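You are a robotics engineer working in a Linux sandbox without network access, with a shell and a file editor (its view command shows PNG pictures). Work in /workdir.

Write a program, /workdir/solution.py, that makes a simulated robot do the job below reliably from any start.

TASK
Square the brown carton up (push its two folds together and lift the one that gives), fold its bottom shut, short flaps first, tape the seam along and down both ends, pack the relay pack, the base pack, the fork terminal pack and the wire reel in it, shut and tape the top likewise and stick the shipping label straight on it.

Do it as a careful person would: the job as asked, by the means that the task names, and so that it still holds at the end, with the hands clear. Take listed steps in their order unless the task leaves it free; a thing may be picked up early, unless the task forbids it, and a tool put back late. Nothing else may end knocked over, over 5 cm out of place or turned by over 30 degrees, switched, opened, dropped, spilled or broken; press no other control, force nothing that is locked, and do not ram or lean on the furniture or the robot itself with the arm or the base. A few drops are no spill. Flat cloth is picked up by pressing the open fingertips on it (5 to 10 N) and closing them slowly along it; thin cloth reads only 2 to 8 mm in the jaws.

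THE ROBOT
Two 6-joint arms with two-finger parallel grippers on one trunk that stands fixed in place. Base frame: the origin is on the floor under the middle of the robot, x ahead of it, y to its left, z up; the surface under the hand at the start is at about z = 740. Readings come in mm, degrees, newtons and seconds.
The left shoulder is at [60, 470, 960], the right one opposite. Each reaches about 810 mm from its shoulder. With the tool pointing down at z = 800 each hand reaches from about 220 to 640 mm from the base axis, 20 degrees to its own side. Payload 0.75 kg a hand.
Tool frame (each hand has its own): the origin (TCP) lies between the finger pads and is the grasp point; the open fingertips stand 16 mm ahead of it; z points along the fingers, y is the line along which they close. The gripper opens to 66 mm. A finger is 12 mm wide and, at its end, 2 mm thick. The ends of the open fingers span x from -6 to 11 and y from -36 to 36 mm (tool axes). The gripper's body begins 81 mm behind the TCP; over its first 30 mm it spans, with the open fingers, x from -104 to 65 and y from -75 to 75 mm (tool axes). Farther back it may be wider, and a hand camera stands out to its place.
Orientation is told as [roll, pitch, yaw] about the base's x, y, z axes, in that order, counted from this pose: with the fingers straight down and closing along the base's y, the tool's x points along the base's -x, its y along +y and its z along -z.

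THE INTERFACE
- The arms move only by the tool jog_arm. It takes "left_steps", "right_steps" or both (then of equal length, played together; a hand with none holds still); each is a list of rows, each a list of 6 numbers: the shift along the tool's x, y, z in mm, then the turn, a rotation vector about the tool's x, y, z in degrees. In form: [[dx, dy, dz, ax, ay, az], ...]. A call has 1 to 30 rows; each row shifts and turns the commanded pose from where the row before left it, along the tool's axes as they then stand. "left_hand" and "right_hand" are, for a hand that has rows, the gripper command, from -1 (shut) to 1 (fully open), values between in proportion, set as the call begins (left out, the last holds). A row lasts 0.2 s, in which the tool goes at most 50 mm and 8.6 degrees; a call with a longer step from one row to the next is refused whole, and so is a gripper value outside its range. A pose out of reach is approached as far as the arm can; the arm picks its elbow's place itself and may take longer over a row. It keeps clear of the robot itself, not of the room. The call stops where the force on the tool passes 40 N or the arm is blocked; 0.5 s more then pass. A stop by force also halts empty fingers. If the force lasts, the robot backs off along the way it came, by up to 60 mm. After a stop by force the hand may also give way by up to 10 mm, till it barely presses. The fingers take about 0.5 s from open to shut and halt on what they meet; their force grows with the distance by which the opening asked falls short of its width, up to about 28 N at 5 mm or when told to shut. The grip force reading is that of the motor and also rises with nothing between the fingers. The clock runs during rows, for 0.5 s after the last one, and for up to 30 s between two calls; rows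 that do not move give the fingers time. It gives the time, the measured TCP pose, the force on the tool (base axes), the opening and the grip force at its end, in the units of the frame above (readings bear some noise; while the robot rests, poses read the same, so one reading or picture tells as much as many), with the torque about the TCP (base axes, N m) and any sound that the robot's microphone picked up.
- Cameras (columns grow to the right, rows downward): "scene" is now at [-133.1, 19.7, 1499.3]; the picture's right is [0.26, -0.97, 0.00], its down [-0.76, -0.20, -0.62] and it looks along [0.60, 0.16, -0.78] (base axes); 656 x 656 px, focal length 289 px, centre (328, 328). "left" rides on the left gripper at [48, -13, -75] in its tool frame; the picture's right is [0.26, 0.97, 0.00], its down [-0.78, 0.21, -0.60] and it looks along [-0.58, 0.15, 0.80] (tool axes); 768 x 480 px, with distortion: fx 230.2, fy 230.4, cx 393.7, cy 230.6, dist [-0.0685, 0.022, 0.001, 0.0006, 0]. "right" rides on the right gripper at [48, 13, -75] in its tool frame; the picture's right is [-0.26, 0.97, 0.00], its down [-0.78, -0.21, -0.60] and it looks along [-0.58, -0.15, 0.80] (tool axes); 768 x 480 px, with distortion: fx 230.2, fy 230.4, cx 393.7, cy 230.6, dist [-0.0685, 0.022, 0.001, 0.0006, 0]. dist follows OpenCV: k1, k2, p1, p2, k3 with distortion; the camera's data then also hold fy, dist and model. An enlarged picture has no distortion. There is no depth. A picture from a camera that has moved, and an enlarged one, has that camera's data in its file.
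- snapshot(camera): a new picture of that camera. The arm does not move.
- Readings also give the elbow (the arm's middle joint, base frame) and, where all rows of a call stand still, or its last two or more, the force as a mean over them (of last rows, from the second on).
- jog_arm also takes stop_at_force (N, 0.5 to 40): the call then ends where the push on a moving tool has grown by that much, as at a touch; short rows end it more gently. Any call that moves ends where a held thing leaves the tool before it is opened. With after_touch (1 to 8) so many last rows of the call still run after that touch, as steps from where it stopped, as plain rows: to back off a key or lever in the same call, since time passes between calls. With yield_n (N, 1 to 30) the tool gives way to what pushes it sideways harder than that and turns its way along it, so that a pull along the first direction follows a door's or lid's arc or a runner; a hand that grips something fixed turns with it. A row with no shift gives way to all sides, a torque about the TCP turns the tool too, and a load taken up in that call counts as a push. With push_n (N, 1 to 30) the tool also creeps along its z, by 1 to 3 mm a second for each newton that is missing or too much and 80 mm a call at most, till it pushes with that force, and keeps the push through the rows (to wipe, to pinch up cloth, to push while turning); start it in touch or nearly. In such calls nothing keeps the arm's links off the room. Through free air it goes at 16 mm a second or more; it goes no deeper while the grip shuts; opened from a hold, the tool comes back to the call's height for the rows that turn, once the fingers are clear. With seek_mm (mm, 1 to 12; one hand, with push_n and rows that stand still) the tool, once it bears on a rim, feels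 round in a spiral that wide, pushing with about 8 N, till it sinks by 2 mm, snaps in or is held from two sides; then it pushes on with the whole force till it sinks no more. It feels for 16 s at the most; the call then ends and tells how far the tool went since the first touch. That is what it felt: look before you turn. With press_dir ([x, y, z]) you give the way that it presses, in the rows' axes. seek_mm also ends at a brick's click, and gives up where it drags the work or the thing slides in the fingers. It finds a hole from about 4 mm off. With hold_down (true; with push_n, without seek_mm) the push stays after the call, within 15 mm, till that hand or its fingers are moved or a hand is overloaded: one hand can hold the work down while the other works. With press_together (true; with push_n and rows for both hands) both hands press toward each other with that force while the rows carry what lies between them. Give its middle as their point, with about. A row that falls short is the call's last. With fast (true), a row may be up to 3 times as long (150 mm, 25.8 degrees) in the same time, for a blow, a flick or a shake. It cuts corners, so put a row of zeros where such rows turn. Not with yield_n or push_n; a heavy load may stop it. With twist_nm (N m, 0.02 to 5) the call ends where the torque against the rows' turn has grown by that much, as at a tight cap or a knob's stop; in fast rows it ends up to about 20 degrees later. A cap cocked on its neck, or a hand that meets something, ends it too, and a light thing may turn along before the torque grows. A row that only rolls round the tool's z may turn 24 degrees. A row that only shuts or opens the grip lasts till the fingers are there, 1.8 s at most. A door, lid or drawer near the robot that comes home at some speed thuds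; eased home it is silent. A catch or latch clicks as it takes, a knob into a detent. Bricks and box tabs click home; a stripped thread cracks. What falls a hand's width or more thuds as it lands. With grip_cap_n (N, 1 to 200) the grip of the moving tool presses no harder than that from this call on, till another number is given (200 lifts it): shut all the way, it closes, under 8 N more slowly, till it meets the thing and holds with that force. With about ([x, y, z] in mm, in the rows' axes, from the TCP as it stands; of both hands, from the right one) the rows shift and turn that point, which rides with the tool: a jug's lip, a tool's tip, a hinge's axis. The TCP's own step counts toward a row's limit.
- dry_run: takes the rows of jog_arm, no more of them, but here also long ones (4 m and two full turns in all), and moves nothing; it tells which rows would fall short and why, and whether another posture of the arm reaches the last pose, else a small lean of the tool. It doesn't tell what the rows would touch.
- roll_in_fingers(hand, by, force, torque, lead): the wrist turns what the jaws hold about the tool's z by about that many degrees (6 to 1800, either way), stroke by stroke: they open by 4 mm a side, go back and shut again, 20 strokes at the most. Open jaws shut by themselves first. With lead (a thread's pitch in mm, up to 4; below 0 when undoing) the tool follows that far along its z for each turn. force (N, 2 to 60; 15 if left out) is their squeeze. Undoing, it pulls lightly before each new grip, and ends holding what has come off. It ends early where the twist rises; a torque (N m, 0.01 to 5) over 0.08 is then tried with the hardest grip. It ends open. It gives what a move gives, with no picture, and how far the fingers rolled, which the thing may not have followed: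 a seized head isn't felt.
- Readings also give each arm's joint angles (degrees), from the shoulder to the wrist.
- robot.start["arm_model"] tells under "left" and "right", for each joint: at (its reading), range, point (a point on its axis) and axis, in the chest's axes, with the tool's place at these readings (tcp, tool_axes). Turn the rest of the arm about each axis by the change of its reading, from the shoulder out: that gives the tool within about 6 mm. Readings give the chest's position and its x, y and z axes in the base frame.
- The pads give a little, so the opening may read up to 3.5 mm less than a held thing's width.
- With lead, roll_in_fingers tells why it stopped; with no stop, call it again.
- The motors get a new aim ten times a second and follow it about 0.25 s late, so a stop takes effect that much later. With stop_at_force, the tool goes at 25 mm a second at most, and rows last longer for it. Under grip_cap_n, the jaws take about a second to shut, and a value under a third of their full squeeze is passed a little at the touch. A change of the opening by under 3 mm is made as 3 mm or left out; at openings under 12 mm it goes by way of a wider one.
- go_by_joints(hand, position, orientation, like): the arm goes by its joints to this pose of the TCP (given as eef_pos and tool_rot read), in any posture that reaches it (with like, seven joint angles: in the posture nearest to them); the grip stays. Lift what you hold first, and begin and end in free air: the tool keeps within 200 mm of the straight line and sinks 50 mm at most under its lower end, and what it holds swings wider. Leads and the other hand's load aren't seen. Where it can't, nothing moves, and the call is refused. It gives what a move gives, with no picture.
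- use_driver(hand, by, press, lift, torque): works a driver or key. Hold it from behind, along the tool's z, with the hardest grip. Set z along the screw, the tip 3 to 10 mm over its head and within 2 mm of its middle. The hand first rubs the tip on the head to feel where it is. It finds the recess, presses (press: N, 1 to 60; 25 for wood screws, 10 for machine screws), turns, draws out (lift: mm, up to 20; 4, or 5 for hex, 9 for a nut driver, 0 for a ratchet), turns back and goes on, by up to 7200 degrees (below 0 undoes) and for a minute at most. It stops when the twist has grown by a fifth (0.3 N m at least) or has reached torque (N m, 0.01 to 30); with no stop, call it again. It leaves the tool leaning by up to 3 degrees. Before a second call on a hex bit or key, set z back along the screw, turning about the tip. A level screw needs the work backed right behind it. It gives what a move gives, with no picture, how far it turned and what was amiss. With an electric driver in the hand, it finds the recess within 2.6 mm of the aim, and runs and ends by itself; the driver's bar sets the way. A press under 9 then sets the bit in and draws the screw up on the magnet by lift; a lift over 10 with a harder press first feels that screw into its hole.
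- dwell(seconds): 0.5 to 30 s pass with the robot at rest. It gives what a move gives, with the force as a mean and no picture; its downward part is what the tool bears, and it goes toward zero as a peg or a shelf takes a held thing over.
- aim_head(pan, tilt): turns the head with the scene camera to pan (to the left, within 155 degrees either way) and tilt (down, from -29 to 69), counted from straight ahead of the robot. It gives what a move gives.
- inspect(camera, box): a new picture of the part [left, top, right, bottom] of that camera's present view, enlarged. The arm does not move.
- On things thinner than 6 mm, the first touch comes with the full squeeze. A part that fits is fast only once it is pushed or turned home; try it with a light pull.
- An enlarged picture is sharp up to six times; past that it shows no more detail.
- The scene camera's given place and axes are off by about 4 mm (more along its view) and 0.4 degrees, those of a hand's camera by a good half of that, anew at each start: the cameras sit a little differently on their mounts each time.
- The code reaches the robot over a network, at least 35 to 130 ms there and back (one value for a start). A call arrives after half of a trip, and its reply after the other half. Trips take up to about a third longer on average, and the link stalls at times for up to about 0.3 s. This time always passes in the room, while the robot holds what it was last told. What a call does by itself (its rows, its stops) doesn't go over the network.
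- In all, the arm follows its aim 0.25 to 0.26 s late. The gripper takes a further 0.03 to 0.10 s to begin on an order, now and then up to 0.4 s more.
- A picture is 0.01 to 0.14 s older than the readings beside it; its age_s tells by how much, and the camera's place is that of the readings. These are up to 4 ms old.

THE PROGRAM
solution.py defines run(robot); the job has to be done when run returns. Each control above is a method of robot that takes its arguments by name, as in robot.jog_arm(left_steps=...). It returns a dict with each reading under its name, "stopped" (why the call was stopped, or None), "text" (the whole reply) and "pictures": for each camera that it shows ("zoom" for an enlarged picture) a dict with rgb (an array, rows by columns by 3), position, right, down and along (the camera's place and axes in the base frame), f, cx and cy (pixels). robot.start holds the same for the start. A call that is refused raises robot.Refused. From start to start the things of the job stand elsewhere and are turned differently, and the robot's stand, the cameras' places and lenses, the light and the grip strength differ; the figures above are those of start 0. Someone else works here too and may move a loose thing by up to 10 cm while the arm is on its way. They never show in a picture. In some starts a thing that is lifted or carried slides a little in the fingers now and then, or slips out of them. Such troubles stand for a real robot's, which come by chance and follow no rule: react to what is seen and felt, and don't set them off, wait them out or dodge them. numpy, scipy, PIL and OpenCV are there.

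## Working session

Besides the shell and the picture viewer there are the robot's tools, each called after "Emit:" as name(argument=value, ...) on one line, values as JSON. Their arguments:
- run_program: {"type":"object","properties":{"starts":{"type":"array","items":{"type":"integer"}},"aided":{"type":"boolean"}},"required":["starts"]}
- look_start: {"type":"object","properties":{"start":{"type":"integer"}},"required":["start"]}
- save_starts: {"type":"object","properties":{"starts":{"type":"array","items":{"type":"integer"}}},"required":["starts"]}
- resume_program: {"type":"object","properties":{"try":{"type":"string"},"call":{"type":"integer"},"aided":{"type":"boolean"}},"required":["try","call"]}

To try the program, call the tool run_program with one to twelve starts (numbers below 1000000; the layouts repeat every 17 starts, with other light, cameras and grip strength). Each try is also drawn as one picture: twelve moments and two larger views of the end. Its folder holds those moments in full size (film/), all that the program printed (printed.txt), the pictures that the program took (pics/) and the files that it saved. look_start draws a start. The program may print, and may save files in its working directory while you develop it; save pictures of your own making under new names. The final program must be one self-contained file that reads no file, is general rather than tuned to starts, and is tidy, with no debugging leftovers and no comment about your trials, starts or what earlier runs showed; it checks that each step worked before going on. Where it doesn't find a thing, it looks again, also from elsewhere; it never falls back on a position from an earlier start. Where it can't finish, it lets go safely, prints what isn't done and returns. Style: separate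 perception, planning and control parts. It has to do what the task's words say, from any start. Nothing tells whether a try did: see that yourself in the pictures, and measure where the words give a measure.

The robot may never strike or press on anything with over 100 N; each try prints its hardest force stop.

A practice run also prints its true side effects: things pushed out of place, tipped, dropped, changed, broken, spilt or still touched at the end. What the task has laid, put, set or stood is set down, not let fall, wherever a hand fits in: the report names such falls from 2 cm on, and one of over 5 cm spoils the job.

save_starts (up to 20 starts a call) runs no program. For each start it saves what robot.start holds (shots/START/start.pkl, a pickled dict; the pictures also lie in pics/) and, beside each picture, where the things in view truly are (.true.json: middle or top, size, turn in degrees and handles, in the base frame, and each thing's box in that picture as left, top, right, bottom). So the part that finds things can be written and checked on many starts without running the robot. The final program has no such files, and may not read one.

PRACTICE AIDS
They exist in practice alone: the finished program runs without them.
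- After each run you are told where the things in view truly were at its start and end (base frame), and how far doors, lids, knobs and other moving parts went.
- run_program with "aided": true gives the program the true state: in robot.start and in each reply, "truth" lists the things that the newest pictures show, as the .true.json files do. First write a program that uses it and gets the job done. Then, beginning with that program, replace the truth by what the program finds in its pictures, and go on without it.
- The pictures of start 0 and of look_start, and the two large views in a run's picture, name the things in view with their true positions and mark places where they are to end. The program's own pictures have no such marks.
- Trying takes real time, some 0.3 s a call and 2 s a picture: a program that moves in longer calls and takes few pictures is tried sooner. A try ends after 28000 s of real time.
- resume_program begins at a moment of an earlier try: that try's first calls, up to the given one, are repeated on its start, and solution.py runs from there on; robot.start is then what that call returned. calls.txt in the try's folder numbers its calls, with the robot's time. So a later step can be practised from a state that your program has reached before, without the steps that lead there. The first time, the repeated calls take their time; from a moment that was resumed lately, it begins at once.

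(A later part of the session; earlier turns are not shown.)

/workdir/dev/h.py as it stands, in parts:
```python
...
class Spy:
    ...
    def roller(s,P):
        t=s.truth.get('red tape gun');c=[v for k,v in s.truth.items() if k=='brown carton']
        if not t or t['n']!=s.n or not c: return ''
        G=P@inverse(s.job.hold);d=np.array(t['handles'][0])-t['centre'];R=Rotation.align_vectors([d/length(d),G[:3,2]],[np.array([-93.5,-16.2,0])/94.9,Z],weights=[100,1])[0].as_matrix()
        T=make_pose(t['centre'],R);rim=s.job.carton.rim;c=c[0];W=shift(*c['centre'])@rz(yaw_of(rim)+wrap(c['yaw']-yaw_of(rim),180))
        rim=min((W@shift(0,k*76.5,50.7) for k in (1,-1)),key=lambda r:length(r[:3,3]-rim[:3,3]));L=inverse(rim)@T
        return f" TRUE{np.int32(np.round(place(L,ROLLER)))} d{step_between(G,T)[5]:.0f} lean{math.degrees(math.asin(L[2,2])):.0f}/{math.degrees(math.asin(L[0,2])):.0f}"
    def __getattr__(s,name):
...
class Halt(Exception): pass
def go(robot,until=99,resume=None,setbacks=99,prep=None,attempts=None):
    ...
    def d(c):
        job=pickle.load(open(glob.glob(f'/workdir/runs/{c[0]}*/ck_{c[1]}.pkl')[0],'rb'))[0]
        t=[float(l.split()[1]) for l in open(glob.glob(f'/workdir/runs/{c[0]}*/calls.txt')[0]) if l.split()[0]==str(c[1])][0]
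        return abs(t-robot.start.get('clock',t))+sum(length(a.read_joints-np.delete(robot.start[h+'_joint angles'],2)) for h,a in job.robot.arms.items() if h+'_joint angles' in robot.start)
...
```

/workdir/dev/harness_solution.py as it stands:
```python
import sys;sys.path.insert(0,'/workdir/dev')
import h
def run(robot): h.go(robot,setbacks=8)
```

```bash
cd /workdir; python3 dev/lint.py; sed -i 's|/{math.degrees(math.asin(L\[0,2\])):.0f}"|/{math.degrees(math.asin(L[0,2])):.0f} T{90-t['"'"'tilt'"'"']}"|' dev/h.py; grep -c "T{90" dev/h.py; cat > dev/ts2.py <<'EOF'
"""one line per tape run: the roll calls with true roller place, deflection, lean and sounds"""
import sys,re,glob
for f in sorted(sum((glob.glob(f'/workdir/runs/{p}*/log.txt') for p in sys.argv[1:]),[])):
    runs=[]
    for l in open(f):
        if 'take_gun' in l and (not runs or runs[-1]): runs.append([])
        m=re.search(r' (roll):(\d+).* r\[[^]]*\] o(\d+).*rol\[([^]]*)\].*TRUE\[([^]]*)\] d(\S+) lean\S+/(\S+) T(\S+)',l)
        h=''.join(w[0] for w in re.findall('rip|snap|thud',l)) if 'heard' in l else ''
        if m and runs:
            R=runs[-1]
            if R and R[-1][0]==m[2]: h=R.pop()[-1]+h
            R.append((m[2],list(map(int,m[5].split())),m[6],m[7],m[8],h))
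    for r in runs:
        if not r: continue
        L=sorted({int(x[0]) for x in r})[-3:];q=[x for x in r if int(x[0]) in L]
        def P(k,T=True): return f"y{q[k][1][1]:3d} d{q[k][2]:>2}"+(f" T{q[k][4]:>2}" if T else '') if k<len(q) else ''
        def H(a,b): return ''.join(x[5] for x in q[a:b])
        print(f[14:26],f"far {P(1,0)} {H(0,3):4}| 1st {P(4)} {H(3,5):3}| 2nd {P(6)} {H(5,7):5}| near {P(8)} yaw{q[8][3] if len(q)>8 else ''} {H(7,11)}")
EOF
(cd dev; timeout 500 python3 fake.py 0 3 5 9 12 2>&1 | tail -12); cat > solution.py <<'EOF'
import sys;sys.path.insert(0,'/workdir/dev')
import h
from h import *
def prep(job,spy): sol.tape_gaps=lambda *a:[1]
def run(robot): h.go(robot,until=8,setbacks=6,resume=('123_start266',276),prep=prep,attempts=5)
EOF
```

```text
2446 lines
1
0 18.roll:2345r clr=8
3 18.roll:2345r clr=8
5 18.roll:2345r clr=8
9 18.roll:2345r clr=8
12 18.roll:2345r clr=8
```

Emit:
resume_program(try="123_start266", call=276, aided=true)

```text
start 266: the program ran to its end; ended at 1381 s after 343 calls; force stops 0; side effects: none; picture: runs/130_start266/film.png
truly, at the start (base frame, mm): brown carton middle [383.0, -163.0, 742.0], turned -88.0 degrees; relay pack middle [385.0, 180.0, 759.0], turned -170.0 degrees; brown carton inside top [338.0, -165.0, 818.0], turned -88.0 degrees; base pack middle [305.0, 193.0, 757.0], turned -1.0 degrees; fork terminal pack middle [342.0, 51.0, 755.0], turned -112.0 degrees; wire reel middle [492.0, 17.0, 758.0], turned 99.0 degrees; shipping label middle [509.0, 136.0, 815.0], turned -75.0 degrees; brown carton left wall middle [382.0, -128.0, 748.0], turned to 2.0 degrees (shut 90.0, open 0.0); brown carton left bottom flap middle [297.0, -131.0, 748.0], turned to 0.0 degrees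 (shut 90.0, open 0.0); brown carton front bottom flap middle [294.0, -166.0, 742.0], turned to 0.0 degrees (shut 90.0, open 0.0); brown carton left top flap middle [467.0, -126.0, 748.0], turned to 0.0 degrees (shut 90.0, open 0.0); brown carton front top flap middle [472.0, -161.0, 742.0], turned to 0.0 degrees (shut 90.0, open 0.0); brown carton back wall middle [387.0, -313.0, 751.0], turned to 178.0 degrees (shut 90.0, open 0.0); brown carton back bottom flap middle [298.0, -316.0, 751.0], turned to 0.0 degrees (shut 90.0, open 0.0); brown carton back top flap middle [476.0, -311.0, 751.0], turned to 0.0 degrees (shut 90.0, open 0.0); label feeder middle [534.0, 143.0, 777.0], turned -75.0 degrees
truly, at the end (base frame, mm): brown carton middle [331.0, -183.0, 866.0], turned -10.0 degrees; relay pack middle [388.0, 311.0, 759.0], turned -91.0 degrees; brown carton inside top [345.0, -107.0, 911.0], turned -10.0 degrees; base pack middle [286.0, 312.0, 757.0], turned -91.0 degrees; fork terminal pack middle [483.0, 311.0, 755.0], turned -91.0 degrees; wire reel middle [564.0, 312.0, 758.0], turned -170.0 degrees; shipping label middle [509.0, 136.0, 815.0], turned -75.0 degrees; red tape gun middle [515.0, -609.0, 769.0], turned 13.0 degrees; brown carton front bottom flap middle [338.0, -145.0, 917.0], turned to 90.5 degrees (shut 90.0, open 0.0)
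truly, parts that move: brown carton left wall turns from 90 (shut) to 0 (open) degrees: 2 at the start, 2 to 88.8 on the way, 88.8 at the end; brown carton left bottom flap turns from 90 (shut) to 0 (open) degrees: 0 at the start, 0 to 97 on the way, 94.5 at the end; brown carton front bottom flap turns from 90 (shut) to 0 (open) degrees: 0 at the start, 0 to 90.6 on the way, 90.5 at the end; brown carton left top flap turns from 90 (shut) to 0 (open) degrees: 0 at the start, 0 to 0 on the way, 0 at the end; brown carton front top flap turns from 90 (shut) to 0 (open) degrees: 0 at the start, -0.2 to 6.5 on the way, -0.1 at the end; brown carton back wall turns from 90 (shut) to 0 (open) degrees: 178 at the start, 91.2 to 178 on the way, 91.2 at the end; brown carton back bottom flap turns from 90 (shut) to 0 (open) degrees: 0 at the start, 0 to 90.2 on the way, 89.8 at the end; brown carton back top flap turns from 90 (shut) to 0 (open) degrees: 0 at the start, -0.8 to 1.4 on the way, 1.1 at the end
GAVE UP taping the bottom it did not come out right
8:276,338,407,477,549, end 619 870s
```

```bash
cd /workdir; python3 dev/ts2.py 130
```

```text
130_start266 far y  6 d11 rr  | 1st y -7 d 5 T-1 rr | 2nd y -9 d 7 T 1 s    | near y -3 d-3 T 4 yaw-2 r
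130_start266 far y 10 d12 rr  | 1st y  5 d 4 T-2 rr | 2nd y  4 d 7 T-1 rrrrr| near y -2 d-5 T 2 yaw-3 r
130_start266 far y  9 d12 rr  | 1st y  9 d 4 T-3 rr | 2nd y 10 d 7 T-3 rrrrr| near y 12 d 2 T 2 yaw-2 rr
130_start266 far y  4 d10 rr  | 1st y  2 d 5 T-2 rr | 2nd y -2 d 7 T-2 rrrrr| near y -7 d-4 T 4 yaw-1 r
130_start266 far y 15 d11 rr  | 1st y 12 d 4 T-3 rr | 2nd y 14 d 7 T-3 rrrrr| near y 17 d 2 T 2 yaw-2 rr
```

```bash
cd /workdir; grep -E "roll:|lay_strip" runs/130_start266/log.txt | grep jog | sed -E 's/ q\[[^]]*\]//; s/ fb=.*lb=/ lb=/; s/ lw=[0-9]+//; s/ r\[[^]]*\] o[0-9]+ F\[[^]]*\]//; s/ t90//; s/ jog_//' | cut -c1-175 | awk '($1>300 && $1<325)||($1>440&&$1<470)'
```

```text
301 t667 roll:2336  rol[143   1 -48] TRUE[145   6 -44] d1 lean-2/-5 T-1 C[ 293 -180  866] y-17 lb=97 rb=94
302 t668 roll:2337  rol[140   2 -48] TRUE[139   7 -44] d0 lean-1/-5 T-1 C[ 293 -180  866] y-17 lb=97 rb=94
303 t670 roll:2340  l[269 -95 187] o51 F[-7  6 12] rol[106   3 -48] TRUE[128   8 -46] d7 lean-2/-5 T-1 C[ 293 -180  866] y-17 lb=97 rb=94
304 t674 roll:2343  rol[92  3 -4] TRUE[128   6  -3] d11 lean-2/-5 T1 C[ 293 -180  866] y-17 lb=97 rb=94 heard: rip, rip
305 t677 roll:2345  l[267 -95 185] o50 F[-2  4 12] rol[128   1  34] TRUE[134  10  34] d2 lean-3/-4 T-2 C[ 293 -180  866] y-17 lb=97 rb=94
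308 t686 lay_strip:2314  rol[102  -2  43] TRUE[100  -4  45] d0 lean-3/-3 T0 C[ 293 -180  866] y-17 lb=97 rb=94
309 t687 roll:2336  rol[102  -2  43] TRUE[100  -4  46] d0 lean-3/-3 T0 C[ 293 -180  866] y-17 lb=97 rb=94
310 t688 roll:2337  rol[98 -1 40] TRUE[96 -2 41] d-0 lean-4/-3 T0 C[ 293 -180  866] y-17 lb=97 rb=94
311 t691 roll:2340  l[267 -95 186] o50 F[-1  2 11] rol[91  0  3] TRUE[99 -4 16] d4 lean-4/-4 T-1 C[ 293 -178  866] y-17 lb=97 rb=94 heard: rip
312 t694 roll:2343  rol[54 -2  1] TRUE[64 -7 15] d5 lean-4/-4 T-1 C[ 293 -178  866] y-17 lb=97 rb=94 heard: rip
313 t698 lay_strip:2321  l[329 -48 186] o50 F[ 1 -1  9] C[ 293 -177  866] y-17 lb=97 rb=94
314 t699 roll:2340  l[329 -47 186] o50 F[ 0  0 10] rol[52  0 -3] TRUE[62 -5 14] d6 lean-4/-4 T-1 C[ 294 -177  866] y-17 lb=97 rb=94
315 t706 roll:2343  rol[-114   -4   -6] TRUE[-101   -9   14] d7 lean-4/-5 T1 C[ 294 -177  866] y-17 lb=97 rb=94 heard: snap
316 t707 roll:2343  rol[-117   -3   -6] TRUE[-105   -9   13] d7 lean-3/-5 T1 C[ 294 -177  866] y-17 lb=97 rb=94
317 t710 roll:2336  rol[-140    0  -12] TRUE[-145    2  -16] d-2 lean-0/1 T4 C[ 294 -177  866] y-17 lb=97 rb=94 heard: rip
318 t711 roll:2337  rol[-142    1  -14] TRUE[-148    2  -20] d-2 lean-0/0 T4 C[ 294 -177  866] y-17 lb=97 rb=94
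319 t713 roll:2340  l[313 -53 186] o50 F[ 1 -1 10] rol[-117   -1  -10] TRUE[-123   -3  -19] d-3 lean0/-1 T4 C[ 294 -177  866] y-17 lb=97 rb=94
320 t715 roll:2343  rol[-108   -2  -34] TRUE[-123   -3  -44] d-3 lean0/-2 T4 C[ 303 -178  866] y-16 lb=96 rb=94 heard: rip
321 t720 roll:2345  l[326 -49 187] o50 F[-1  1 10] rol[-136    0   50] TRUE[-151    2   42] d-3 lean0/-0 T4 C[ 303 -178  866] y-16 lb=96 rb=93
322 t722 lay_strip:2324  l[327 -51 256] o50 F[ 0  0 -1] C[ 303 -178  866] y-16 lb=96 rb=93
441 t977 roll:2336  rol[143   7 -46] TRUE[143  11 -42] d0 lean-2/-5 T-1 C[ 304 -178  866] y-15 lb=96 rb=93
442 t978 roll:2337  rol[138   6 -47] TRUE[137  11 -43] d0 lean-1/-4 T-1 C[ 304 -178  866] y-15 lb=96 rb=93
443 t980 roll:2340  l[283 -95 187] o51 F[-3  1 12] rol[106  10 -49] TRUE[131  13 -48] d8 lean-2/-4 T-1 C[ 304 -178  866] y-15 lb=96 rb=93
444 t984 roll:2343  rol[89 10 -3] TRUE[131   9  -2] d12 lean-1/-5 T2 C[ 304 -178  866] y-15 lb=96 rb=93 heard: rip, rip
445 t988 roll:2345  l[282 -96 186] o50 F[ 0  1 12] rol[130   7  37] TRUE[137  15  35] d2 lean-3/-4 T-2 C[ 304 -178  866] y-15 lb=96 rb=93
448 t996 lay_strip:2314  rol[101   4  43] TRUE[104  11  52] d2 lean-4/0 T-2 C[ 304 -178  866] y-15 lb=96 rb=93
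449 t997 roll:2336  rol[101   4  44] TRUE[104  11  52] d2 lean-4/-0 T-2 C[ 304 -178  866] y-15 lb=96 rb=93
450 t998 roll:2337  rol[100   2  42] TRUE[103   9  49] d2 lean-5/-1 T-3 C[ 304 -178  866] y-15 lb=96 rb=93
451 t1001 roll:2340  l[281 -96 186] o50 F[ 0  1 11] rol[90  6  5] TRUE[96 10 15] d3 lean-5/-2 T-3 C[ 304 -178  866] y-15 lb=96 rb=93 heard: rip
452 t1004 roll:2343  rol[55  1  1] TRUE[63  9 15] d4 lean-5/-2 T-3 C[ 304 -178  866] y-15 lb=96 rb=93 heard: rip
453 t1008 lay_strip:2321  l[336 -46 186] o50 F[-5  4 10] C[ 304 -177  866] y-15 lb=96 rb=93
454 t1009 roll:2340  l[336 -46 187] o50 F[-3  4 11] rol[53  3 -3] TRUE[65  9 14] d6 lean-5/-1 T-2 C[ 304 -177  866] y-15 lb=96 rb=93
455 t1016 roll:2343  rol[-116    1   -5] TRUE[-102    9   15] d7 lean-4/-1 T-3 C[ 304 -177  866] y-15 lb=96 rb=93 heard: rip, rip, rip, rip, rip
456 t1017 roll:2343  rol[-116    1   -5] TRUE[-103   10   14] d7 lean-5/-1 T-3 C[ 304 -177  866] y-15 lb=96 rb=93
457 t1020 roll:2336  rol[-142    6  -12] TRUE[-143   11   -8] d1 lean-0/1 T2 C[ 305 -177  866] y-15 lb=95 rb=93
458 t1021 roll:2337  rol[-142    5  -15] TRUE[-143    9  -11] d2 lean0/1 T2 C[ 305 -177  866] y-15 lb=95 rb=93
459 t1023 roll:2340  l[320 -52 186] o50 F[ 3 -3  9] rol[-119    2  -13] TRUE[-123    9   -7] d2 lean0/-1 T2 C[ 309 -179  866] y-14 lb=95 rb=93 heard: rip
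460 t1025 roll:2343  rol[-113    3  -37] TRUE[-122   12  -31] d2 lean-0/-2 T2 C[ 316 -181  866] y-13 lb=95 rb=93 heard: rip
461 t1030 roll:2345  l[334 -47 187] o50 F[-2  1 10] rol[-136    7   51] TRUE[-145   18   56] d2 lean0/-1 T2 C[ 316 -181  866] y-13 lb=95 rb=93
462 t1032 lay_strip:2324  l[336 -48 255] o50 F[ 0 -1 -2] C[ 316 -181  866] y-13 lb=95 rb=93
465 t1040 lay_strip:2326  rol[37  4 70] TRUE[30  7 77] d2 lean-0/-1 T2 C[ 316 -181  866] y-13 lb=95 rb=93 heard: snap
```

```bash
cd /workdir; cp dev/harness_solution.py solution.py
```

```text
(no output)
```

Emit:
run_program(starts=[266,241,273,268,205,264,249,214,220,232,270,243], aided=true)

```text
start 266: the program ran to its end; ended at 1307 s after 587 calls; force stops 0; side effects: none; picture: runs/131_start266/film.png
truly, at the start (base frame, mm): brown carton middle [383.0, -163.0, 742.0], turned -88.0 degrees; relay pack middle [385.0, 180.0, 759.0], turned -170.0 degrees; brown carton inside top [338.0, -165.0, 818.0], turned -88.0 degrees; base pack middle [305.0, 193.0, 757.0], turned -1.0 degrees; fork terminal pack middle [342.0, 51.0, 755.0], turned -112.0 degrees; wire reel middle [492.0, 17.0, 758.0], turned 99.0 degrees; shipping label middle [509.0, 136.0, 815.0], turned -75.0 degrees; brown carton left wall middle [382.0, -128.0, 748.0], turned to 2.0 degrees (shut 90.0, open 0.0); brown carton left bottom flap middle [297.0, -131.0, 748.0], turned to 0.0 degrees (shut 90.0, open 0.0); brown carton front bottom flap middle [294.0, -166.0, 742.0], turned to 0.0 degrees (shut 90.0, open 0.0); brown carton left top flap middle [467.0, -126.0, 748.0], turned to 0.0 degrees (shut 90.0, open 0.0); brown carton front top flap middle [472.0, -161.0, 742.0], turned to 0.0 degrees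 (shut 90.0, open 0.0); brown carton back wall middle [387.0, -313.0, 751.0], turned to 178.0 degrees (shut 90.0, open 0.0); brown carton back bottom flap middle [298.0, -316.0, 751.0], turned to 0.0 degrees (shut 90.0, open 0.0); brown carton back top flap middle [476.0, -311.0, 751.0], turned to 0.0 degrees (shut 90.0, open 0.0); label feeder middle [534.0, 143.0, 777.0], turned -75.0 degrees
truly, at the end (base frame, mm): brown carton middle [302.0, -134.0, 792.0], turned 159.0 degrees; relay pack middle [301.0, -55.0, 765.0], turned 160.0 degrees; base pack middle [370.0, -81.0, 764.0], turned 160.0 degrees; wire reel middle [320.0, -95.0, 800.0], turned 20.0 degrees; shipping label middle [340.0, -31.0, 845.0], turned -111.0 degrees; red tape gun middle [518.0, -608.0, 769.0], turned 13.0 degrees
truly, parts that move: brown carton left wall turns from 90 (shut) to 0 (open) degrees: 2 at the start, 2 to 135 on the way, 89.7 at the end; brown carton left bottom flap turns from 90 (shut) to 0 (open) degrees: 0 at the start, 0 to 154.4 on the way, 89.7 at the end; brown carton front bottom flap turns from 90 (shut) to 0 (open) degrees: 0 at the start, -1.4 to 90.7 on the way, 90 at the end; brown carton left top flap turns from 90 (shut) to 0 (open) degrees: 0 at the start, -1 to 139 on the way, 90.8 at the end; brown carton front top flap turns from 90 (shut) to 0 (open) degrees: 0 at the start, -73.3 to 90.6 on the way, 90.4 at the end; brown carton back wall turns from 90 (shut) to 0 (open) degrees: 178 at the start, 45 to 178 on the way, 90.3 at the end; brown carton back bottom flap turns from 90 (shut) to 0 (open) degrees: 0 at the start, -1.7 to 90 on the way, 90 at the end; brown carton back top flap turns from 90 (shut) to 0 (open) degrees: 0 at the start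, -73.3 to 90.1 on the way, 90.1 at the end
DONE
0:0, 1:82,94,107,119,131, 2:137,147, 3:148,183, 4:184,199, 5:200,221, 6:222,236, 7:237, 8:253,312, 9:315, 10:328,348, 11:349,367, 12:369,385, 13:387,406, 14:414,433, 15:435,451, 16:452,466, 17:467, 18:485,551, 19:554, 20:576, end 587 1252s

start 241: the program ran to its end; ended at 1323 s after 581 calls; force stops 0; side effects: none; picture: runs/131_start241/film.png
truly, at the start (base frame, mm): brown carton middle [380.0, -163.0, 742.0], turned -78.0 degrees; relay pack middle [371.0, 99.0, 759.0], turned 137.0 degrees; brown carton inside top [336.0, -173.0, 818.0], turned -78.0 degrees; base pack middle [404.0, 235.0, 757.0], turned -19.0 degrees; fork terminal pack middle [476.0, 25.0, 755.0], turned -6.0 degrees; wire reel middle [504.0, 302.0, 758.0], turned -151.0 degrees; shipping label middle [600.0, 140.0, 815.0], turned -70.0 degrees; brown carton left wall middle [373.0, -129.0, 748.0], turned to 2.0 degrees (shut 90.0, open 0.0); brown carton left bottom flap middle [289.0, -147.0, 748.0], turned to 0.0 degrees (shut 90.0, open 0.0); brown carton front bottom flap middle [293.0, -182.0, 742.0], turned to 0.0 degrees (shut 90.0, open 0.0); brown carton back wall middle [411.0, -310.0, 751.0], turned to 178.0 degrees (shut 90.0, open 0.0); brown carton back bottom flap middle [324.0, -329.0, 751.0], turned to 0.0 degrees (shut 90.0, open 0.0); brown carton left top flap middle [456.0, -111.0, 748.0], turned to 0.0 degrees (shut 90.0, open 0.0); brown carton front top flap middle [467.0, -145.0, 742.0], turned to 0.0 degrees (shut 90.0, open 0.0); brown carton back top flap middle [498.0, -292.0, 751.0], turned to 0.0 degrees (shut 90.0, open 0.0); label feeder middle [624.0, 149.0, 777.0],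 turned -70.0 degrees
truly, at the end (base frame, mm): brown carton middle [349.0, -132.0, 792.0], turned 160.0 degrees; relay pack middle [345.0, -58.0, 765.0], turned -20.0 degrees; base pack middle [411.0, -76.0, 765.0], turned -21.0 degrees; fork terminal pack middle [386.0, -31.0, 796.0], turned 160.0 degrees; wire reel middle [358.0, -97.0, 800.0], turned 98.0 degrees; shipping label middle [385.0, -31.0, 846.0], turned -109.0 degrees; red tape gun middle [540.0, -515.0, 769.0], turned -9.0 degrees
truly, parts that move: brown carton left wall turns from 90 (shut) to 0 (open) degrees: 2 at the start, 2 to 135 on the way, 89.3 at the end; brown carton left bottom flap turns from 90 (shut) to 0 (open) degrees: 0 at the start, 0 to 152.3 on the way, 89.7 at the end; brown carton front bottom flap turns from 90 (shut) to 0 (open) degrees: 0 at the start, -1.2 to 90.8 on the way, 90 at the end; brown carton back wall turns from 90 (shut) to 0 (open) degrees: 178 at the start, 45 to 178 on the way, 90.7 at the end; brown carton back bottom flap turns from 90 (shut) to 0 (open) degrees: 0 at the start, -1.3 to 90.1 on the way, 90 at the end; brown carton left top flap turns from 90 (shut) to 0 (open) degrees: 0 at the start, -0.3 to 139 on the way, 90 at the end; brown carton front top flap turns from 90 (shut) to 0 (open) degrees: 0 at the start, -73.6 to 90.4 on the way, 90.3 at the end; brown carton back top flap turns from 90 (shut) to 0 (open) degrees: 0 at the start, -73.3 to 89.4 on the way, 89.4 at the end
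setback 104 something slipped from the fingers make_room:2045 move:1722 follow:1691
setback 116 something slipped from the fingers make_room:2045 move:1722 follow:1691
setback 399 the fork terminal pack is not between the fingers pack:2384 take_item:2020 take:1791
DONE
0:0, 1:83,95,108,120,134,145, 2:151,162, 3:163,196, 4:197,208, 5:209,229, 6:230,243, 7:244, 8:259,315, 9:318, 10:332,352, 11:353,369, 12:371,388, 13:390,403,422, 14:424,439, 15:441,457, 16:458,472, 17:473, 18:489,546, 19:549, 20:569, end 580 1268s

start 273: the program ran to its end; ended at 1370 s after 610 calls; force stops 0; side effects: none; picture: runs/131_start273/film.png
truly, at the start (base frame, mm): brown carton middle [414.0, -168.0, 742.0], turned -78.0 degrees; relay pack middle [311.0, 44.0, 759.0], turned -142.0 degrees; brown carton inside top [371.0, -177.0, 818.0], turned -78.0 degrees; base pack middle [291.0, 203.0, 757.0], turned -17.0 degrees; fork terminal pack middle [425.0, 63.0, 755.0], turned -165.0 degrees; wire reel middle [409.0, 227.0, 758.0], turned 12.0 degrees; shipping label middle [531.0, 107.0, 815.0], turned -103.0 degrees; brown carton back bottom flap middle [358.0, -333.0, 751.0], turned to 0.0 degrees (shut 90.0, open 0.0); brown carton back wall middle [445.0, -315.0, 751.0], turned to 178.0 degrees (shut 90.0, open 0.0); brown carton front bottom flap middle [327.0, -186.0, 742.0], turned to 0.0 degrees (shut 90.0, open 0.0); brown carton left bottom flap middle [324.0, -151.0, 748.0], turned to 0.0 degrees (shut 90.0, open 0.0); brown carton left wall middle [407.0, -134.0, 748.0], turned to 2.0 degrees (shut 90.0, open 0.0); brown carton back top flap middle [532.0, -297.0, 751.0], turned to 0.0 degrees (shut 90.0, open 0.0); brown carton front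 top flap middle [501.0, -150.0, 742.0], turned to 0.0 degrees (shut 90.0, open 0.0); brown carton left top flap middle [490.0, -117.0, 748.0], turned to 0.0 degrees (shut 90.0, open 0.0); label feeder middle [557.0, 101.0, 777.0], turned -103.0 degrees
truly, at the end (base frame, mm): brown carton middle [307.0, -136.0, 792.0], turned 160.0 degrees; base pack middle [371.0, -86.0, 765.0], turned 161.0 degrees; fork terminal pack middle [344.0, -42.0, 797.0], turned 160.0 degrees; wire reel middle [317.0, -100.0, 800.0], turned -100.0 degrees; shipping label middle [345.0, -36.0, 846.0], turned -110.0 degrees; red tape gun middle [466.0, -505.0, 769.0], turned 13.0 degrees
truly, parts that move: brown carton back bottom flap turns from 90 (shut) to 0 (open) degrees: 0 at the start, -1.4 to 90 on the way, 90 at the end; brown carton back wall turns from 90 (shut) to 0 (open) degrees: 178 at the start, 45 to 178 on the way, 90.6 at the end; brown carton front bottom flap turns from 90 (shut) to 0 (open) degrees: 0 at the start, -1.4 to 90.5 on the way, 90 at the end; brown carton left bottom flap turns from 90 (shut) to 0 (open) degrees: 0 at the start, 0 to 152.9 on the way, 89.7 at the end; brown carton left wall turns from 90 (shut) to 0 (open) degrees: 2 at the start, 2 to 135 on the way, 89.4 at the end; brown carton back top flap turns from 90 (shut) to 0 (open) degrees: 0 at the start, -72.7 to 89.4 on the way, 89.3 at the end; brown carton front top flap turns from 90 (shut) to 0 (open) degrees: 0 at the start, -73 to 90.5 on the way, 90.3 at the end; brown carton left top flap turns from 90 (shut) to 0 (open) degrees: 0 at the start, 0 to 138.9 on the way, 90 at the end
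setback 88 the wire reel was moved make_room:2044 take_item:2018
setback 150 something slipped from the fingers make_room:2045 move:1722 follow:1691
DONE
0:0, 1:82,92,105,117,130,142,154,167, 2:173,185, 3:186,225, 4:226,238, 5:239,259, 6:260,273, 7:274, 8:290,356, 9:359, 10:372,392, 11:393,410, 12:412,429, 13:431,446, 14:448,463, 15:465,481, 16:482,495, 17:496, 18:515,577, 19:580, 20:599, end 610 1317s

start 268: the program ran to its end; ended at 1382 s after 593 calls; force stops 0; side effects: none; picture: runs/131_start268/film.png
truly, at the start (base frame, mm): brown carton middle [450.0, -175.0, 742.0], turned -90.0 degrees; relay pack middle [451.0, 211.0, 759.0], turned 49.0 degrees; brown carton inside top [405.0, -175.0, 818.0], turned -90.0 degrees; base pack middle [374.0, 5.0, 757.0], turned 25.0 degrees; fork terminal pack middle [553.0, 175.0, 755.0], turned 1.0 degrees; wire reel middle [481.0, 38.0, 758.0], turned 31.0 degrees; shipping label middle [580.0, 60.0, 815.0], turned -90.0 degrees; label feeder middle [606.0, 60.0, 777.0], turned -90.0 degrees; brown carton left bottom flap middle [365.0, -140.0, 748.0], turned to 0.0 degrees (shut 90.0, open 0.0); brown carton front bottom flap middle [361.0, -175.0, 742.0], turned to 0.0 degrees (shut 90.0, open 0.0); brown carton left wall middle [450.0, -140.0, 748.0], turned to 2.0 degrees (shut 90.0, open 0.0); brown carton back bottom flap middle [361.0, -325.0, 751.0], turned to 0.0 degrees (shut 90.0, open 0.0); brown carton back wall middle [450.0, -325.0, 751.0], turned to 178.0 degrees (shut 90.0, open 0.0); brown carton left top flap middle [535.0, -140.0, 748.0], turned to 0.0 degrees (shut 90.0, open 0.0); brown carton front top flap middle [539.0, -175.0, 742.0], turned to 0.0 degrees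 (shut 90.0, open 0.0); brown carton back top flap middle [539.0, -325.0, 751.0], turned to 0.0 degrees (shut 90.0, open 0.0)
truly, at the end (base frame, mm): brown carton middle [348.0, -127.0, 792.0], turned 161.0 degrees; relay pack middle [343.0, -53.0, 765.0], turned -18.0 degrees; base pack middle [412.0, -74.0, 765.0], turned -20.0 degrees; fork terminal pack middle [386.0, -29.0, 797.0], turned -17.0 degrees; wire reel middle [359.0, -90.0, 800.0], turned -77.0 degrees; shipping label middle [383.0, -28.0, 845.0], turned -108.0 degrees; red tape gun middle [475.0, -570.0, 769.0], turned 10.0 degrees
truly, parts that move: brown carton left bottom flap turns from 90 (shut) to 0 (open) degrees: 0 at the start, 0 to 152 on the way, 89.7 at the end; brown carton front bottom flap turns from 90 (shut) to 0 (open) degrees: 0 at the start, -0.1 to 90.5 on the way, 90 at the end; brown carton left wall turns from 90 (shut) to 0 (open) degrees: 2 at the start, 2 to 135 on the way, 89.1 at the end; brown carton back bottom flap turns from 90 (shut) to 0 (open) degrees: 0 at the start, -1.4 to 90 on the way, 90 at the end; brown carton back wall turns from 90 (shut) to 0 (open) degrees: 178 at the start, 45 to 178 on the way, 90.9 at the end; brown carton left top flap turns from 90 (shut) to 0 (open) degrees: 0 at the start, 0 to 139 on the way, 91.1 at the end; brown carton front top flap turns from 90 (shut) to 0 (open) degrees: 0 at the start, -72.8 to 90.6 on the way, 90.4 at the end; brown carton back top flap turns from 90 (shut) to 0 (open) degrees: 0 at the start, -73.1 to 89.9 on the way, 89.9 at the end
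setback 372 something slipped from the fingers pack:2385 move:1722 follow:1691
DONE
0:0, 1:82,94,106,119,130, 2:136,144,156, 3:157,193, 4:194,207, 5:208,228, 6:229,242, 7:243, 8:260,323, 9:326, 10:342,362, 11:363,376,391, 12:393,410, 13:412,430, 14:432,449, 15:451,467, 16:468,482, 17:483, 18:498,560, 19:563, 20:582, end 593 1308s

start 205: the program ran to its end; ended at 1380 s after 600 calls; force stops 0; side effects: none; picture: runs/131_start205/film.png
truly, at the start (base frame, mm): brown carton middle [414.0, -168.0, 742.0], turned -78.0 degrees; relay pack middle [311.0, 44.0, 759.0], turned -142.0 degrees; brown carton inside top [371.0, -177.0, 818.0], turned -78.0 degrees; base pack middle [291.0, 203.0, 757.0], turned -17.0 degrees; fork terminal pack middle [425.0, 63.0, 755.0], turned -165.0 degrees; wire reel middle [409.0, 227.0, 758.0], turned 12.0 degrees; shipping label middle [531.0, 107.0, 815.0], turned -103.0 degrees; brown carton left bottom flap middle [324.0, -151.0, 748.0], turned to 0.0 degrees (shut 90.0, open 0.0); brown carton left wall middle [407.0, -134.0, 748.0], turned to 2.0 degrees (shut 90.0, open 0.0); brown carton front bottom flap middle [327.0, -186.0, 742.0], turned to 0.0 degrees (shut 90.0, open 0.0); brown carton left top flap middle [490.0, -117.0, 748.0], turned to 0.0 degrees (shut 90.0, open 0.0); brown carton back bottom flap middle [358.0, -333.0, 751.0], turned to 0.0 degrees (shut 90.0, open 0.0); brown carton back wall middle [445.0, -315.0, 751.0], turned to 178.0 degrees (shut 90.0, open 0.0); brown carton front top flap middle [501.0, -150.0, 742.0], turned to 0.0 degrees (shut 90.0, open 0.0); label feeder middle [557.0, 101.0, 777.0], turned -103.0 degrees; brown carton back top flap middle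 [532.0, -297.0, 751.0], turned to 0.0 degrees (shut 90.0, open 0.0)
truly, at the end (base frame, mm): brown carton middle [311.0, -137.0, 792.0], turned 161.0 degrees; base pack middle [371.0, -83.0, 765.0], turned 160.0 degrees; fork terminal pack middle [346.0, -36.0, 796.0], turned 162.0 degrees; wire reel middle [321.0, -97.0, 800.0], turned -98.0 degrees; shipping label middle [346.0, -35.0, 845.0], turned -109.0 degrees; red tape gun middle [470.0, -505.0, 769.0], turned 12.0 degrees
truly, parts that move: brown carton left bottom flap turns from 90 (shut) to 0 (open) degrees: 0 at the start, 0 to 153.6 on the way, 89.7 at the end; brown carton left wall turns from 90 (shut) to 0 (open) degrees: 2 at the start, 2 to 135 on the way, 89.2 at the end; brown carton front bottom flap turns from 90 (shut) to 0 (open) degrees: 0 at the start, -0.6 to 90.5 on the way, 90 at the end; brown carton left top flap turns from 90 (shut) to 0 (open) degrees: 0 at the start, 0 to 138.9 on the way, 90 at the end; brown carton back bottom flap turns from 90 (shut) to 0 (open) degrees: 0 at the start, -0.2 to 90 on the way, 90 at the end; brown carton back wall turns from 90 (shut) to 0 (open) degrees: 178 at the start, 45 to 178 on the way, 90.8 at the end; brown carton front top flap turns from 90 (shut) to 0 (open) degrees: 0 at the start, -71.7 to 90.5 on the way, 90.3 at the end; brown carton back top flap turns from 90 (shut) to 0 (open) degrees: 0 at the start, -72.8 to 89.6 on the way, 89.6 at the end
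setback 102 something slipped from the fingers make_room:2045 move:1722 follow:1691
DONE
0:0, 1:82,94,106,118,129,144,156, 2:162,175, 3:176,211, 4:212,224, 5:225,245, 6:246,260, 7:261, 8:279,343, 9:346, 10:358,379, 11:380,396, 12:398,414, 13:416,434, 14:442,459, 15:461,477, 16:478,492, 17:493, 18:508,568, 19:571, 20:588, end 599 1314s

start 264: the program ran to its end; ended at 1490 s after 635 calls; force stops 0; side effects: none; picture: runs/131_start264/film.png
truly, at the start (base frame, mm): brown carton middle [319.0, -131.0, 742.0], turned -85.0 degrees; relay pack middle [319.0, 125.0, 759.0], turned 112.0 degrees; brown carton inside top [275.0, -135.0, 818.0], turned -85.0 degrees; base pack middle [349.0, 268.0, 757.0], turned -25.0 degrees; fork terminal pack middle [437.0, 69.0, 755.0], turned -109.0 degrees; wire reel middle [583.0, -3.0, 758.0], turned -156.0 degrees; shipping label middle [556.0, 141.0, 815.0], turned -88.0 degrees; brown carton front top flap middle [407.0, -122.0, 742.0], turned to 0.0 degrees (shut 90.0, open 0.0); brown carton left top flap middle [400.0, -88.0, 748.0], turned to 0.0 degrees (shut 90.0, open 0.0); brown carton left wall middle [316.0, -96.0, 748.0], turned to 2.0 degrees (shut 90.0, open 0.0); brown carton back top flap middle [422.0, -271.0, 751.0], turned to 0.0 degrees (shut 90.0, open 0.0); brown carton back wall middle [333.0, -280.0, 751.0], turned to 178.0 degrees (shut 90.0, open 0.0); brown carton left bottom flap middle [231.0, -104.0, 748.0], turned to 0.0 degrees (shut 90.0, open 0.0); brown carton front bottom flap middle [231.0, -139.0, 742.0], turned to 0.0 degrees (shut 90.0, open 0.0); brown carton back bottom flap middle [245.0, -288.0, 751.0], turned to 0.0 degrees (shut 90.0, open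 0.0); label feeder middle [582.0, 142.0, 777.0], turned -88.0 degrees
truly, at the end (base frame, mm): brown carton middle [307.0, -133.0, 792.0], turned 161.0 degrees; base pack middle [368.0, -79.0, 765.0], turned 162.0 degrees; fork terminal pack middle [339.0, -36.0, 796.0], turned 162.0 degrees; wire reel middle [315.0, -98.0, 800.0], turned 126.0 degrees; shipping label middle [344.0, -36.0, 845.0], turned -109.0 degrees; red tape gun middle [426.0, -566.0, 769.0], turned 26.0 degrees
truly, parts that move: brown carton front top flap turns from 90 (shut) to 0 (open) degrees: 0 at the start, -73.3 to 90.5 on the way, 90.3 at the end; brown carton left top flap turns from 90 (shut) to 0 (open) degrees: 0 at the start, -0.6 to 138.9 on the way, 90 at the end; brown carton left wall turns from 90 (shut) to 0 (open) degrees: 2 at the start, 2 to 135 on the way, 89.6 at the end; brown carton back top flap turns from 90 (shut) to 0 (open) degrees: 0 at the start, -73.5 to 89.5 on the way, 89.5 at the end; brown carton back wall turns from 90 (shut) to 0 (open) degrees: 178 at the start, 45 to 178 on the way, 90.4 at the end; brown carton left bottom flap turns from 90 (shut) to 0 (open) degrees: 0 at the start, 0 to 154.1 on the way, 89.7 at the end; brown carton front bottom flap turns from 90 (shut) to 0 (open) degrees: 0 at the start, -1.1 to 90.9 on the way, 90 at the end; brown carton back bottom flap turns from 90 (shut) to 0 (open) degrees: 0 at the start, -1.2 to 90.1 on the way, 90 at the end
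DONE
0:0, 1:82,94,105,118,133,146, 2:152,161, 3:162,201, 4:202,213, 5:214,235, 6:236,250, 7:251, 8:266,324,389, 9:392, 10:405,425, 11:426,442, 12:444,459, 13:461,476, 14:478,496, 15:498,514, 16:515,528, 17:529, 18:545,603, 19:606, 20:623, end 634 1448s

start 249: the program ran to its end; ended at 1333 s after 579 calls; force stops 0; side effects: none; picture: runs/131_start249/film.png
truly, at the start (base frame, mm): brown carton middle [383.0, -163.0, 742.0], turned -88.0 degrees; relay pack middle [385.0, 180.0, 759.0], turned -170.0 degrees; brown carton inside top [338.0, -165.0, 818.0], turned -88.0 degrees; base pack middle [305.0, 193.0, 757.0], turned -1.0 degrees; fork terminal pack middle [342.0, 51.0, 755.0], turned -112.0 degrees; wire reel middle [492.0, 17.0, 758.0], turned 99.0 degrees; shipping label middle [509.0, 136.0, 815.0], turned -75.0 degrees; label feeder middle [534.0, 143.0, 777.0], turned -75.0 degrees; brown carton left wall middle [382.0, -128.0, 748.0], turned to 2.0 degrees (shut 90.0, open 0.0); brown carton back wall middle [387.0, -313.0, 751.0], turned to 178.0 degrees (shut 90.0, open 0.0); brown carton front bottom flap middle [294.0, -166.0, 742.0], turned to 0.0 degrees (shut 90.0, open 0.0); brown carton left bottom flap middle [297.0, -131.0, 748.0], turned to 0.0 degrees (shut 90.0, open 0.0); brown carton back bottom flap middle [298.0, -316.0, 751.0], turned to 0.0 degrees (shut 90.0, open 0.0); brown carton front top flap middle [472.0, -161.0, 742.0], turned to 0.0 degrees (shut 90.0, open 0.0); brown carton left top flap middle [467.0, -126.0, 748.0], turned to 0.0 degrees (shut 90.0, open 0.0); brown carton back top flap middle [476.0, -311.0, 751.0], turned to 0.0 degrees (shut 90.0, open 0.0)
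truly, at the end (base frame, mm): brown carton middle [303.0, -135.0, 792.0], turned 161.0 degrees; relay pack middle [299.0, -59.0, 765.0], turned 162.0 degrees; base pack middle [368.0, -80.0, 765.0], turned 162.0 degrees; wire reel middle [313.0, -100.0, 800.0], turned 26.0 degrees; shipping label middle [337.0, -32.0, 845.0], turned -110.0 degrees; red tape gun middle [513.0, -606.0, 769.0], turned 13.0 degrees
truly, parts that move: brown carton left wall turns from 90 (shut) to 0 (open) degrees: 2 at the start, 2 to 135 on the way, 89.2 at the end; brown carton back wall turns from 90 (shut) to 0 (open) degrees: 178 at the start, 45 to 178 on the way, 90.8 at the end; brown carton front bottom flap turns from 90 (shut) to 0 (open) degrees: 0 at the start, -1.5 to 90.6 on the way, 90 at the end; brown carton left bottom flap turns from 90 (shut) to 0 (open) degrees: 0 at the start, 0 to 154.4 on the way, 89.7 at the end; brown carton back bottom flap turns from 90 (shut) to 0 (open) degrees: 0 at the start, -1.5 to 90 on the way, 90 at the end; brown carton front top flap turns from 90 (shut) to 0 (open) degrees: 0 at the start, -72.9 to 90.5 on the way, 90.3 at the end; brown carton left top flap turns from 90 (shut) to 0 (open) degrees: 0 at the start, -1.9 to 138.9 on the way, 90 at the end; brown carton back top flap turns from 90 (shut) to 0 (open) degrees: 0 at the start, -73.3 to 89.5 on the way, 89.5 at the end
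setback 87 the base pack was moved make_room:2044 take_item:2018
DONE
0:0, 1:82,91,102,113,127,142, 2:148,158, 3:159,192, 4:193,204, 5:205,226, 6:227,241, 7:242, 8:257,324, 9:327, 10:340,360, 11:361,379, 12:381,397, 13:399,414, 14:416,431, 15:433,449, 16:450,463, 17:464, 18:479,543, 19:546, 20:567, end 578 1265s

start 214: the program ran to its end; ended at 1247 s after 549 calls; force stops 0; side effects: none; picture: runs/131_start214/film.png
truly, at the start (base frame, mm): brown carton middle [475.0, -16.0, 742.0], turned -96.0 degrees; relay pack middle [403.0, 147.0, 759.0], turned -83.0 degrees; brown carton inside top [430.0, -11.0, 818.0], turned -96.0 degrees; base pack middle [348.0, 294.0, 757.0], turned -166.0 degrees; fork terminal pack middle [436.0, 254.0, 755.0], turned -13.0 degrees; wire reel middle [490.0, 353.0, 758.0], turned 61.0 degrees; shipping label middle [575.0, 216.0, 815.0], turned -96.0 degrees; brown carton back bottom flap middle [371.0, -156.0, 751.0], turned to 0.0 degrees (shut 90.0, open 0.0); brown carton front bottom flap middle [386.0, -6.0, 742.0], turned to 0.0 degrees (shut 90.0, open 0.0); brown carton left bottom flap middle [394.0, 28.0, 748.0], turned to 0.0 degrees (shut 90.0, open 0.0); brown carton back wall middle [459.0, -165.0, 751.0], turned to 178.0 degrees (shut 90.0, open 0.0); brown carton left wall middle [479.0, 19.0, 748.0], turned to 2.0 degrees (shut 90.0, open 0.0); brown carton back top flap middle [547.0, -174.0, 751.0], turned to 0.0 degrees (shut 90.0, open 0.0); brown carton front top flap middle [563.0, -25.0, 742.0], turned to 0.0 degrees (shut 90.0, open 0.0); brown carton left top flap middle [563.0, 10.0, 748.0], turned to 0.0 degrees (shut 90.0, open 0.0); label feeder middle [601.0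, 214.0, 777.0], turned -96.0 degrees
truly, at the end (base frame, mm): brown carton middle [342.0, -130.0, 792.0], turned 160.0 degrees; relay pack middle [341.0, -58.0, 765.0], turned 163.0 degrees; base pack middle [409.0, -79.0, 764.0], turned 160.0 degrees; fork terminal pack middle [383.0, -35.0, 797.0], turned 159.0 degrees; wire reel middle [358.0, -97.0, 800.0], turned -49.0 degrees; shipping label middle [387.0, -30.0, 845.0], turned -109.0 degrees; red tape gun middle [467.0, -421.0, 769.0], turned 3.0 degrees
truly, parts that move: brown carton back bottom flap turns from 90 (shut) to 0 (open) degrees: 0 at the start, -1.4 to 90 on the way, 90 at the end; brown carton front bottom flap turns from 90 (shut) to 0 (open) degrees: 0 at the start, -1.3 to 90.7 on the way, 90 at the end; brown carton left bottom flap turns from 90 (shut) to 0 (open) degrees: 0 at the start, 0 to 155.2 on the way, 89.7 at the end; brown carton back wall turns from 90 (shut) to 0 (open) degrees: 178 at the start, 45 to 178 on the way, 89.2 at the end; brown carton left wall turns from 90 (shut) to 0 (open) degrees: 2 at the start, 2 to 135 on the way, 90.8 at the end; brown carton back top flap turns from 90 (shut) to 0 (open) degrees: 0 at the start, -73.5 to 90 on the way, 89.9 at the end; brown carton front top flap turns from 90 (shut) to 0 (open) degrees: 0 at the start, -71.9 to 90.6 on the way, 90.5 at the end; brown carton left top flap turns from 90 (shut) to 0 (open) degrees: 0 at the start, -1.2 to 138.8 on the way, 91.9 at the end
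DONE
0:0, 1:82,95,107,119, 2:125,135, 3:136,172, 4:173,185, 5:186,206, 6:207,221, 7:222, 8:238,298, 9:301, 10:313,333, 11:334,350, 12:352,367, 13:369,384, 14:392,410, 15:412,428, 16:429,442, 17:443, 18:459,516, 19:519, 20:538, end 549 1193s

start 220: the program ran to its end; ended at 1389 s after 596 calls; force stops 0; side effects: none; picture: runs/131_start220/film.png
truly, at the start (base frame, mm): brown carton middle [352.0, -179.0, 742.0], turned -93.0 degrees; relay pack middle [304.0, 82.0, 759.0], turned -95.0 degrees; brown carton inside top [308.0, -177.0, 818.0], turned -93.0 degrees; base pack middle [403.0, 233.0, 757.0], turned 103.0 degrees; fork terminal pack middle [414.0, 15.0, 755.0], turned 156.0 degrees; wire reel middle [525.0, 138.0, 758.0], turned -33.0 degrees; shipping label middle [514.0, 19.0, 815.0], turned -89.0 degrees; brown carton back top flap middle [434.0, -333.0, 751.0], turned to 0.0 degrees (shut 90.0, open 0.0); brown carton back wall middle [345.0, -329.0, 751.0], turned to 178.0 degrees (shut 90.0, open 0.0); brown carton front top flap middle [441.0, -184.0, 742.0], turned to 0.0 degrees (shut 90.0, open 0.0); brown carton left top flap middle [439.0, -148.0, 748.0], turned to 0.0 degrees (shut 90.0, open 0.0); brown carton left wall middle [354.0, -144.0, 748.0], turned to 2.0 degrees (shut 90.0, open 0.0); brown carton back bottom flap middle [256.0, -324.0, 751.0], turned to 0.0 degrees (shut 90.0, open 0.0); brown carton front bottom flap middle [264.0, -175.0, 742.0], turned to 0.0 degrees (shut 90.0, open 0.0); brown carton left bottom flap middle [269.0, -140.0, 748.0], turned to 0.0 degrees (shut 90.0, open 0.0); label feeder middle [540.0, 19.0, 777.0], turned -89.0 degrees
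truly, at the end (base frame, mm): brown carton middle [301.0, -141.0, 792.0], turned 160.0 degrees; base pack middle [362.0, -94.0, 765.0], turned -20.0 degrees; wire reel middle [308.0, -104.0, 800.0], turned 158.0 degrees; shipping label middle [340.0, -44.0, 845.0], turned -109.0 degrees; red tape gun middle [414.0, -541.0, 769.0], turned 17.0 degrees
truly, parts that move: brown carton back top flap turns from 90 (shut) to 0 (open) degrees: 0 at the start, -74.3 to 89.8 on the way, 89.8 at the end; brown carton back wall turns from 90 (shut) to 0 (open) degrees: 178 at the start, 45 to 178 on the way, 90.9 at the end; brown carton front top flap turns from 90 (shut) to 0 (open) degrees: 0 at the start, -74.2 to 90.6 on the way, 90.4 at the end; brown carton left top flap turns from 90 (shut) to 0 (open) degrees: 0 at the start, 0 to 139 on the way, 91.5 at the end; brown carton left wall turns from 90 (shut) to 0 (open) degrees: 2 at the start, 2 to 135 on the way, 89.1 at the end; brown carton back bottom flap turns from 90 (shut) to 0 (open) degrees: 0 at the start, -1.3 to 90 on the way, 90 at the end; brown carton front bottom flap turns from 90 (shut) to 0 (open) degrees: 0 at the start, -1.2 to 90.5 on the way, 90 at the end; brown carton left bottom flap turns from 90 (shut) to 0 (open) degrees: 0 at the start, 0 to 153.9 on the way, 89.7 at the end
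DONE
0:0, 1:82,93,110,122,135,149, 2:155,166, 3:167,205, 4:206,218, 5:219,239, 6:240,254, 7:255, 8:271,328, 9:331, 10:347,367,383, 11:384,399, 12:401,418, 13:420,435, 14:437,457, 15:459,475, 16:476,489, 17:490, 18:506,564, 19:567, 20:585, end 596 1316s

start 232: the program ran to its end; ended at 1324 s after 581 calls; force stops 0; side effects: none; picture: runs/131_start232/film.png
truly, at the start (base frame, mm): brown carton middle [383.0, -163.0, 742.0], turned -88.0 degrees; relay pack middle [385.0, 180.0, 759.0], turned -170.0 degrees; brown carton inside top [338.0, -165.0, 818.0], turned -88.0 degrees; base pack middle [305.0, 193.0, 757.0], turned -1.0 degrees; fork terminal pack middle [342.0, 51.0, 755.0], turned -112.0 degrees; wire reel middle [492.0, 17.0, 758.0], turned 99.0 degrees; shipping label middle [509.0, 136.0, 815.0], turned -75.0 degrees; brown carton left bottom flap middle [297.0, -131.0, 748.0], turned to 0.0 degrees (shut 90.0, open 0.0); brown carton front bottom flap middle [294.0, -166.0, 742.0], turned to 0.0 degrees (shut 90.0, open 0.0); brown carton left wall middle [382.0, -128.0, 748.0], turned to 2.0 degrees (shut 90.0, open 0.0); brown carton back bottom flap middle [298.0, -316.0, 751.0], turned to 0.0 degrees (shut 90.0, open 0.0); brown carton left top flap middle [467.0, -126.0, 748.0], turned to 0.0 degrees (shut 90.0, open 0.0); brown carton back wall middle [387.0, -313.0, 751.0], turned to 178.0 degrees (shut 90.0, open 0.0); brown carton front top flap middle [472.0, -161.0, 742.0], turned to 0.0 degrees (shut 90.0, open 0.0); brown carton back top flap middle [476.0, -311.0, 751.0], turned to 0.0 degrees (shut 90.0, open 0.0); label feeder middle [534.0, 143.0, 777.0], turned -75.0 degrees
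truly, at the end (base frame, mm): brown carton middle [311.0, -137.0, 792.0], turned 162.0 degrees; relay pack middle [306.0, -62.0, 765.0], turned 164.0 degrees; base pack middle [373.0, -79.0, 765.0], turned 162.0 degrees; wire reel middle [319.0, -103.0, 800.0], turned 82.0 degrees; shipping label middle [345.0, -31.0, 845.0], turned -107.0 degrees; red tape gun middle [514.0, -609.0, 769.0], turned 12.0 degrees
truly, parts that move: brown carton left bottom flap turns from 90 (shut) to 0 (open) degrees: 0 at the start, 0 to 152.4 on the way, 89.7 at the end; brown carton front bottom flap turns from 90 (shut) to 0 (open) degrees: 0 at the start, -0.8 to 90.6 on the way, 90 at the end; brown carton left wall turns from 90 (shut) to 0 (open) degrees: 2 at the start, 2 to 135 on the way, 89.5 at the end; brown carton back bottom flap turns from 90 (shut) to 0 (open) degrees: 0 at the start, -0.8 to 90.1 on the way, 90 at the end; brown carton left top flap turns from 90 (shut) to 0 (open) degrees: 0 at the start, -0.4 to 139 on the way, 90 at the end; brown carton back wall turns from 90 (shut) to 0 (open) degrees: 178 at the start, 45 to 178 on the way, 90.5 at the end; brown carton front top flap turns from 90 (shut) to 0 (open) degrees: 0 at the start, -73.5 to 90.5 on the way, 90.3 at the end; brown carton back top flap turns from 90 (shut) to 0 (open) degrees: 0 at the start, -72.7 to 89.7 on the way, 89.7 at the end
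DONE
0:0, 1:82,93,105,120,131, 2:137,147, 3:148,186, 4:187,200, 5:201,222, 6:223,238, 7:239, 8:254,320, 9:323, 10:335,355, 11:356,375, 12:377,393, 13:395,413, 14:415,432, 15:434,450, 16:451,464, 17:465, 18:481,546, 19:549, 20:569, end 580 1263s

start 270: the program ran to its end; ended at 1305 s after 567 calls; force stops 0; side effects: none; picture: runs/131_start270/film.png
truly, at the start (base frame, mm): brown carton middle [400.0, -175.0, 742.0], turned -90.0 degrees; relay pack middle [312.0, 54.0, 759.0], turned 12.0 degrees; brown carton inside top [355.0, -175.0, 818.0], turned -90.0 degrees; base pack middle [346.0, 180.0, 757.0], turned -156.0 degrees; fork terminal pack middle [425.0, 30.0, 755.0], turned -93.0 degrees; wire reel middle [434.0, 217.0, 758.0], turned -106.0 degrees; shipping label middle [530.0, 60.0, 815.0], turned -90.0 degrees; brown carton left wall middle [400.0, -140.0, 748.0], turned to 2.0 degrees (shut 90.0, open 0.0); brown carton left bottom flap middle [315.0, -140.0, 748.0], turned to 0.0 degrees (shut 90.0, open 0.0); brown carton front bottom flap middle [311.0, -175.0, 742.0], turned to 0.0 degrees (shut 90.0, open 0.0); brown carton left top flap middle [485.0, -140.0, 748.0], turned to 0.0 degrees (shut 90.0, open 0.0); brown carton front top flap middle [489.0, -175.0, 742.0], turned to 0.0 degrees (shut 90.0, open 0.0); brown carton back wall middle [400.0, -325.0, 751.0], turned to 178.0 degrees (shut 90.0, open 0.0); brown carton back bottom flap middle [311.0, -325.0, 751.0], turned to 0.0 degrees (shut 90.0, open 0.0); brown carton back top flap middle [489.0, -325.0, 751.0], turned to 0.0 degrees (shut 90.0, open 0.0); label feeder middle [556.0, 60.0, 777.0], turned -90.0 degrees
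truly, at the end (base frame, mm): brown carton middle [303.0, -133.0, 792.0], turned 160.0 degrees; base pack middle [365.0, -84.0, 765.0], turned 160.0 degrees; fork terminal pack middle [338.0, -38.0, 797.0], turned 161.0 degrees; wire reel middle [314.0, -98.0, 800.0], turned 151.0 degrees; shipping label middle [338.0, -35.0, 845.0], turned -108.0 degrees; red tape gun middle [433.0, -568.0, 769.0], turned 10.0 degrees
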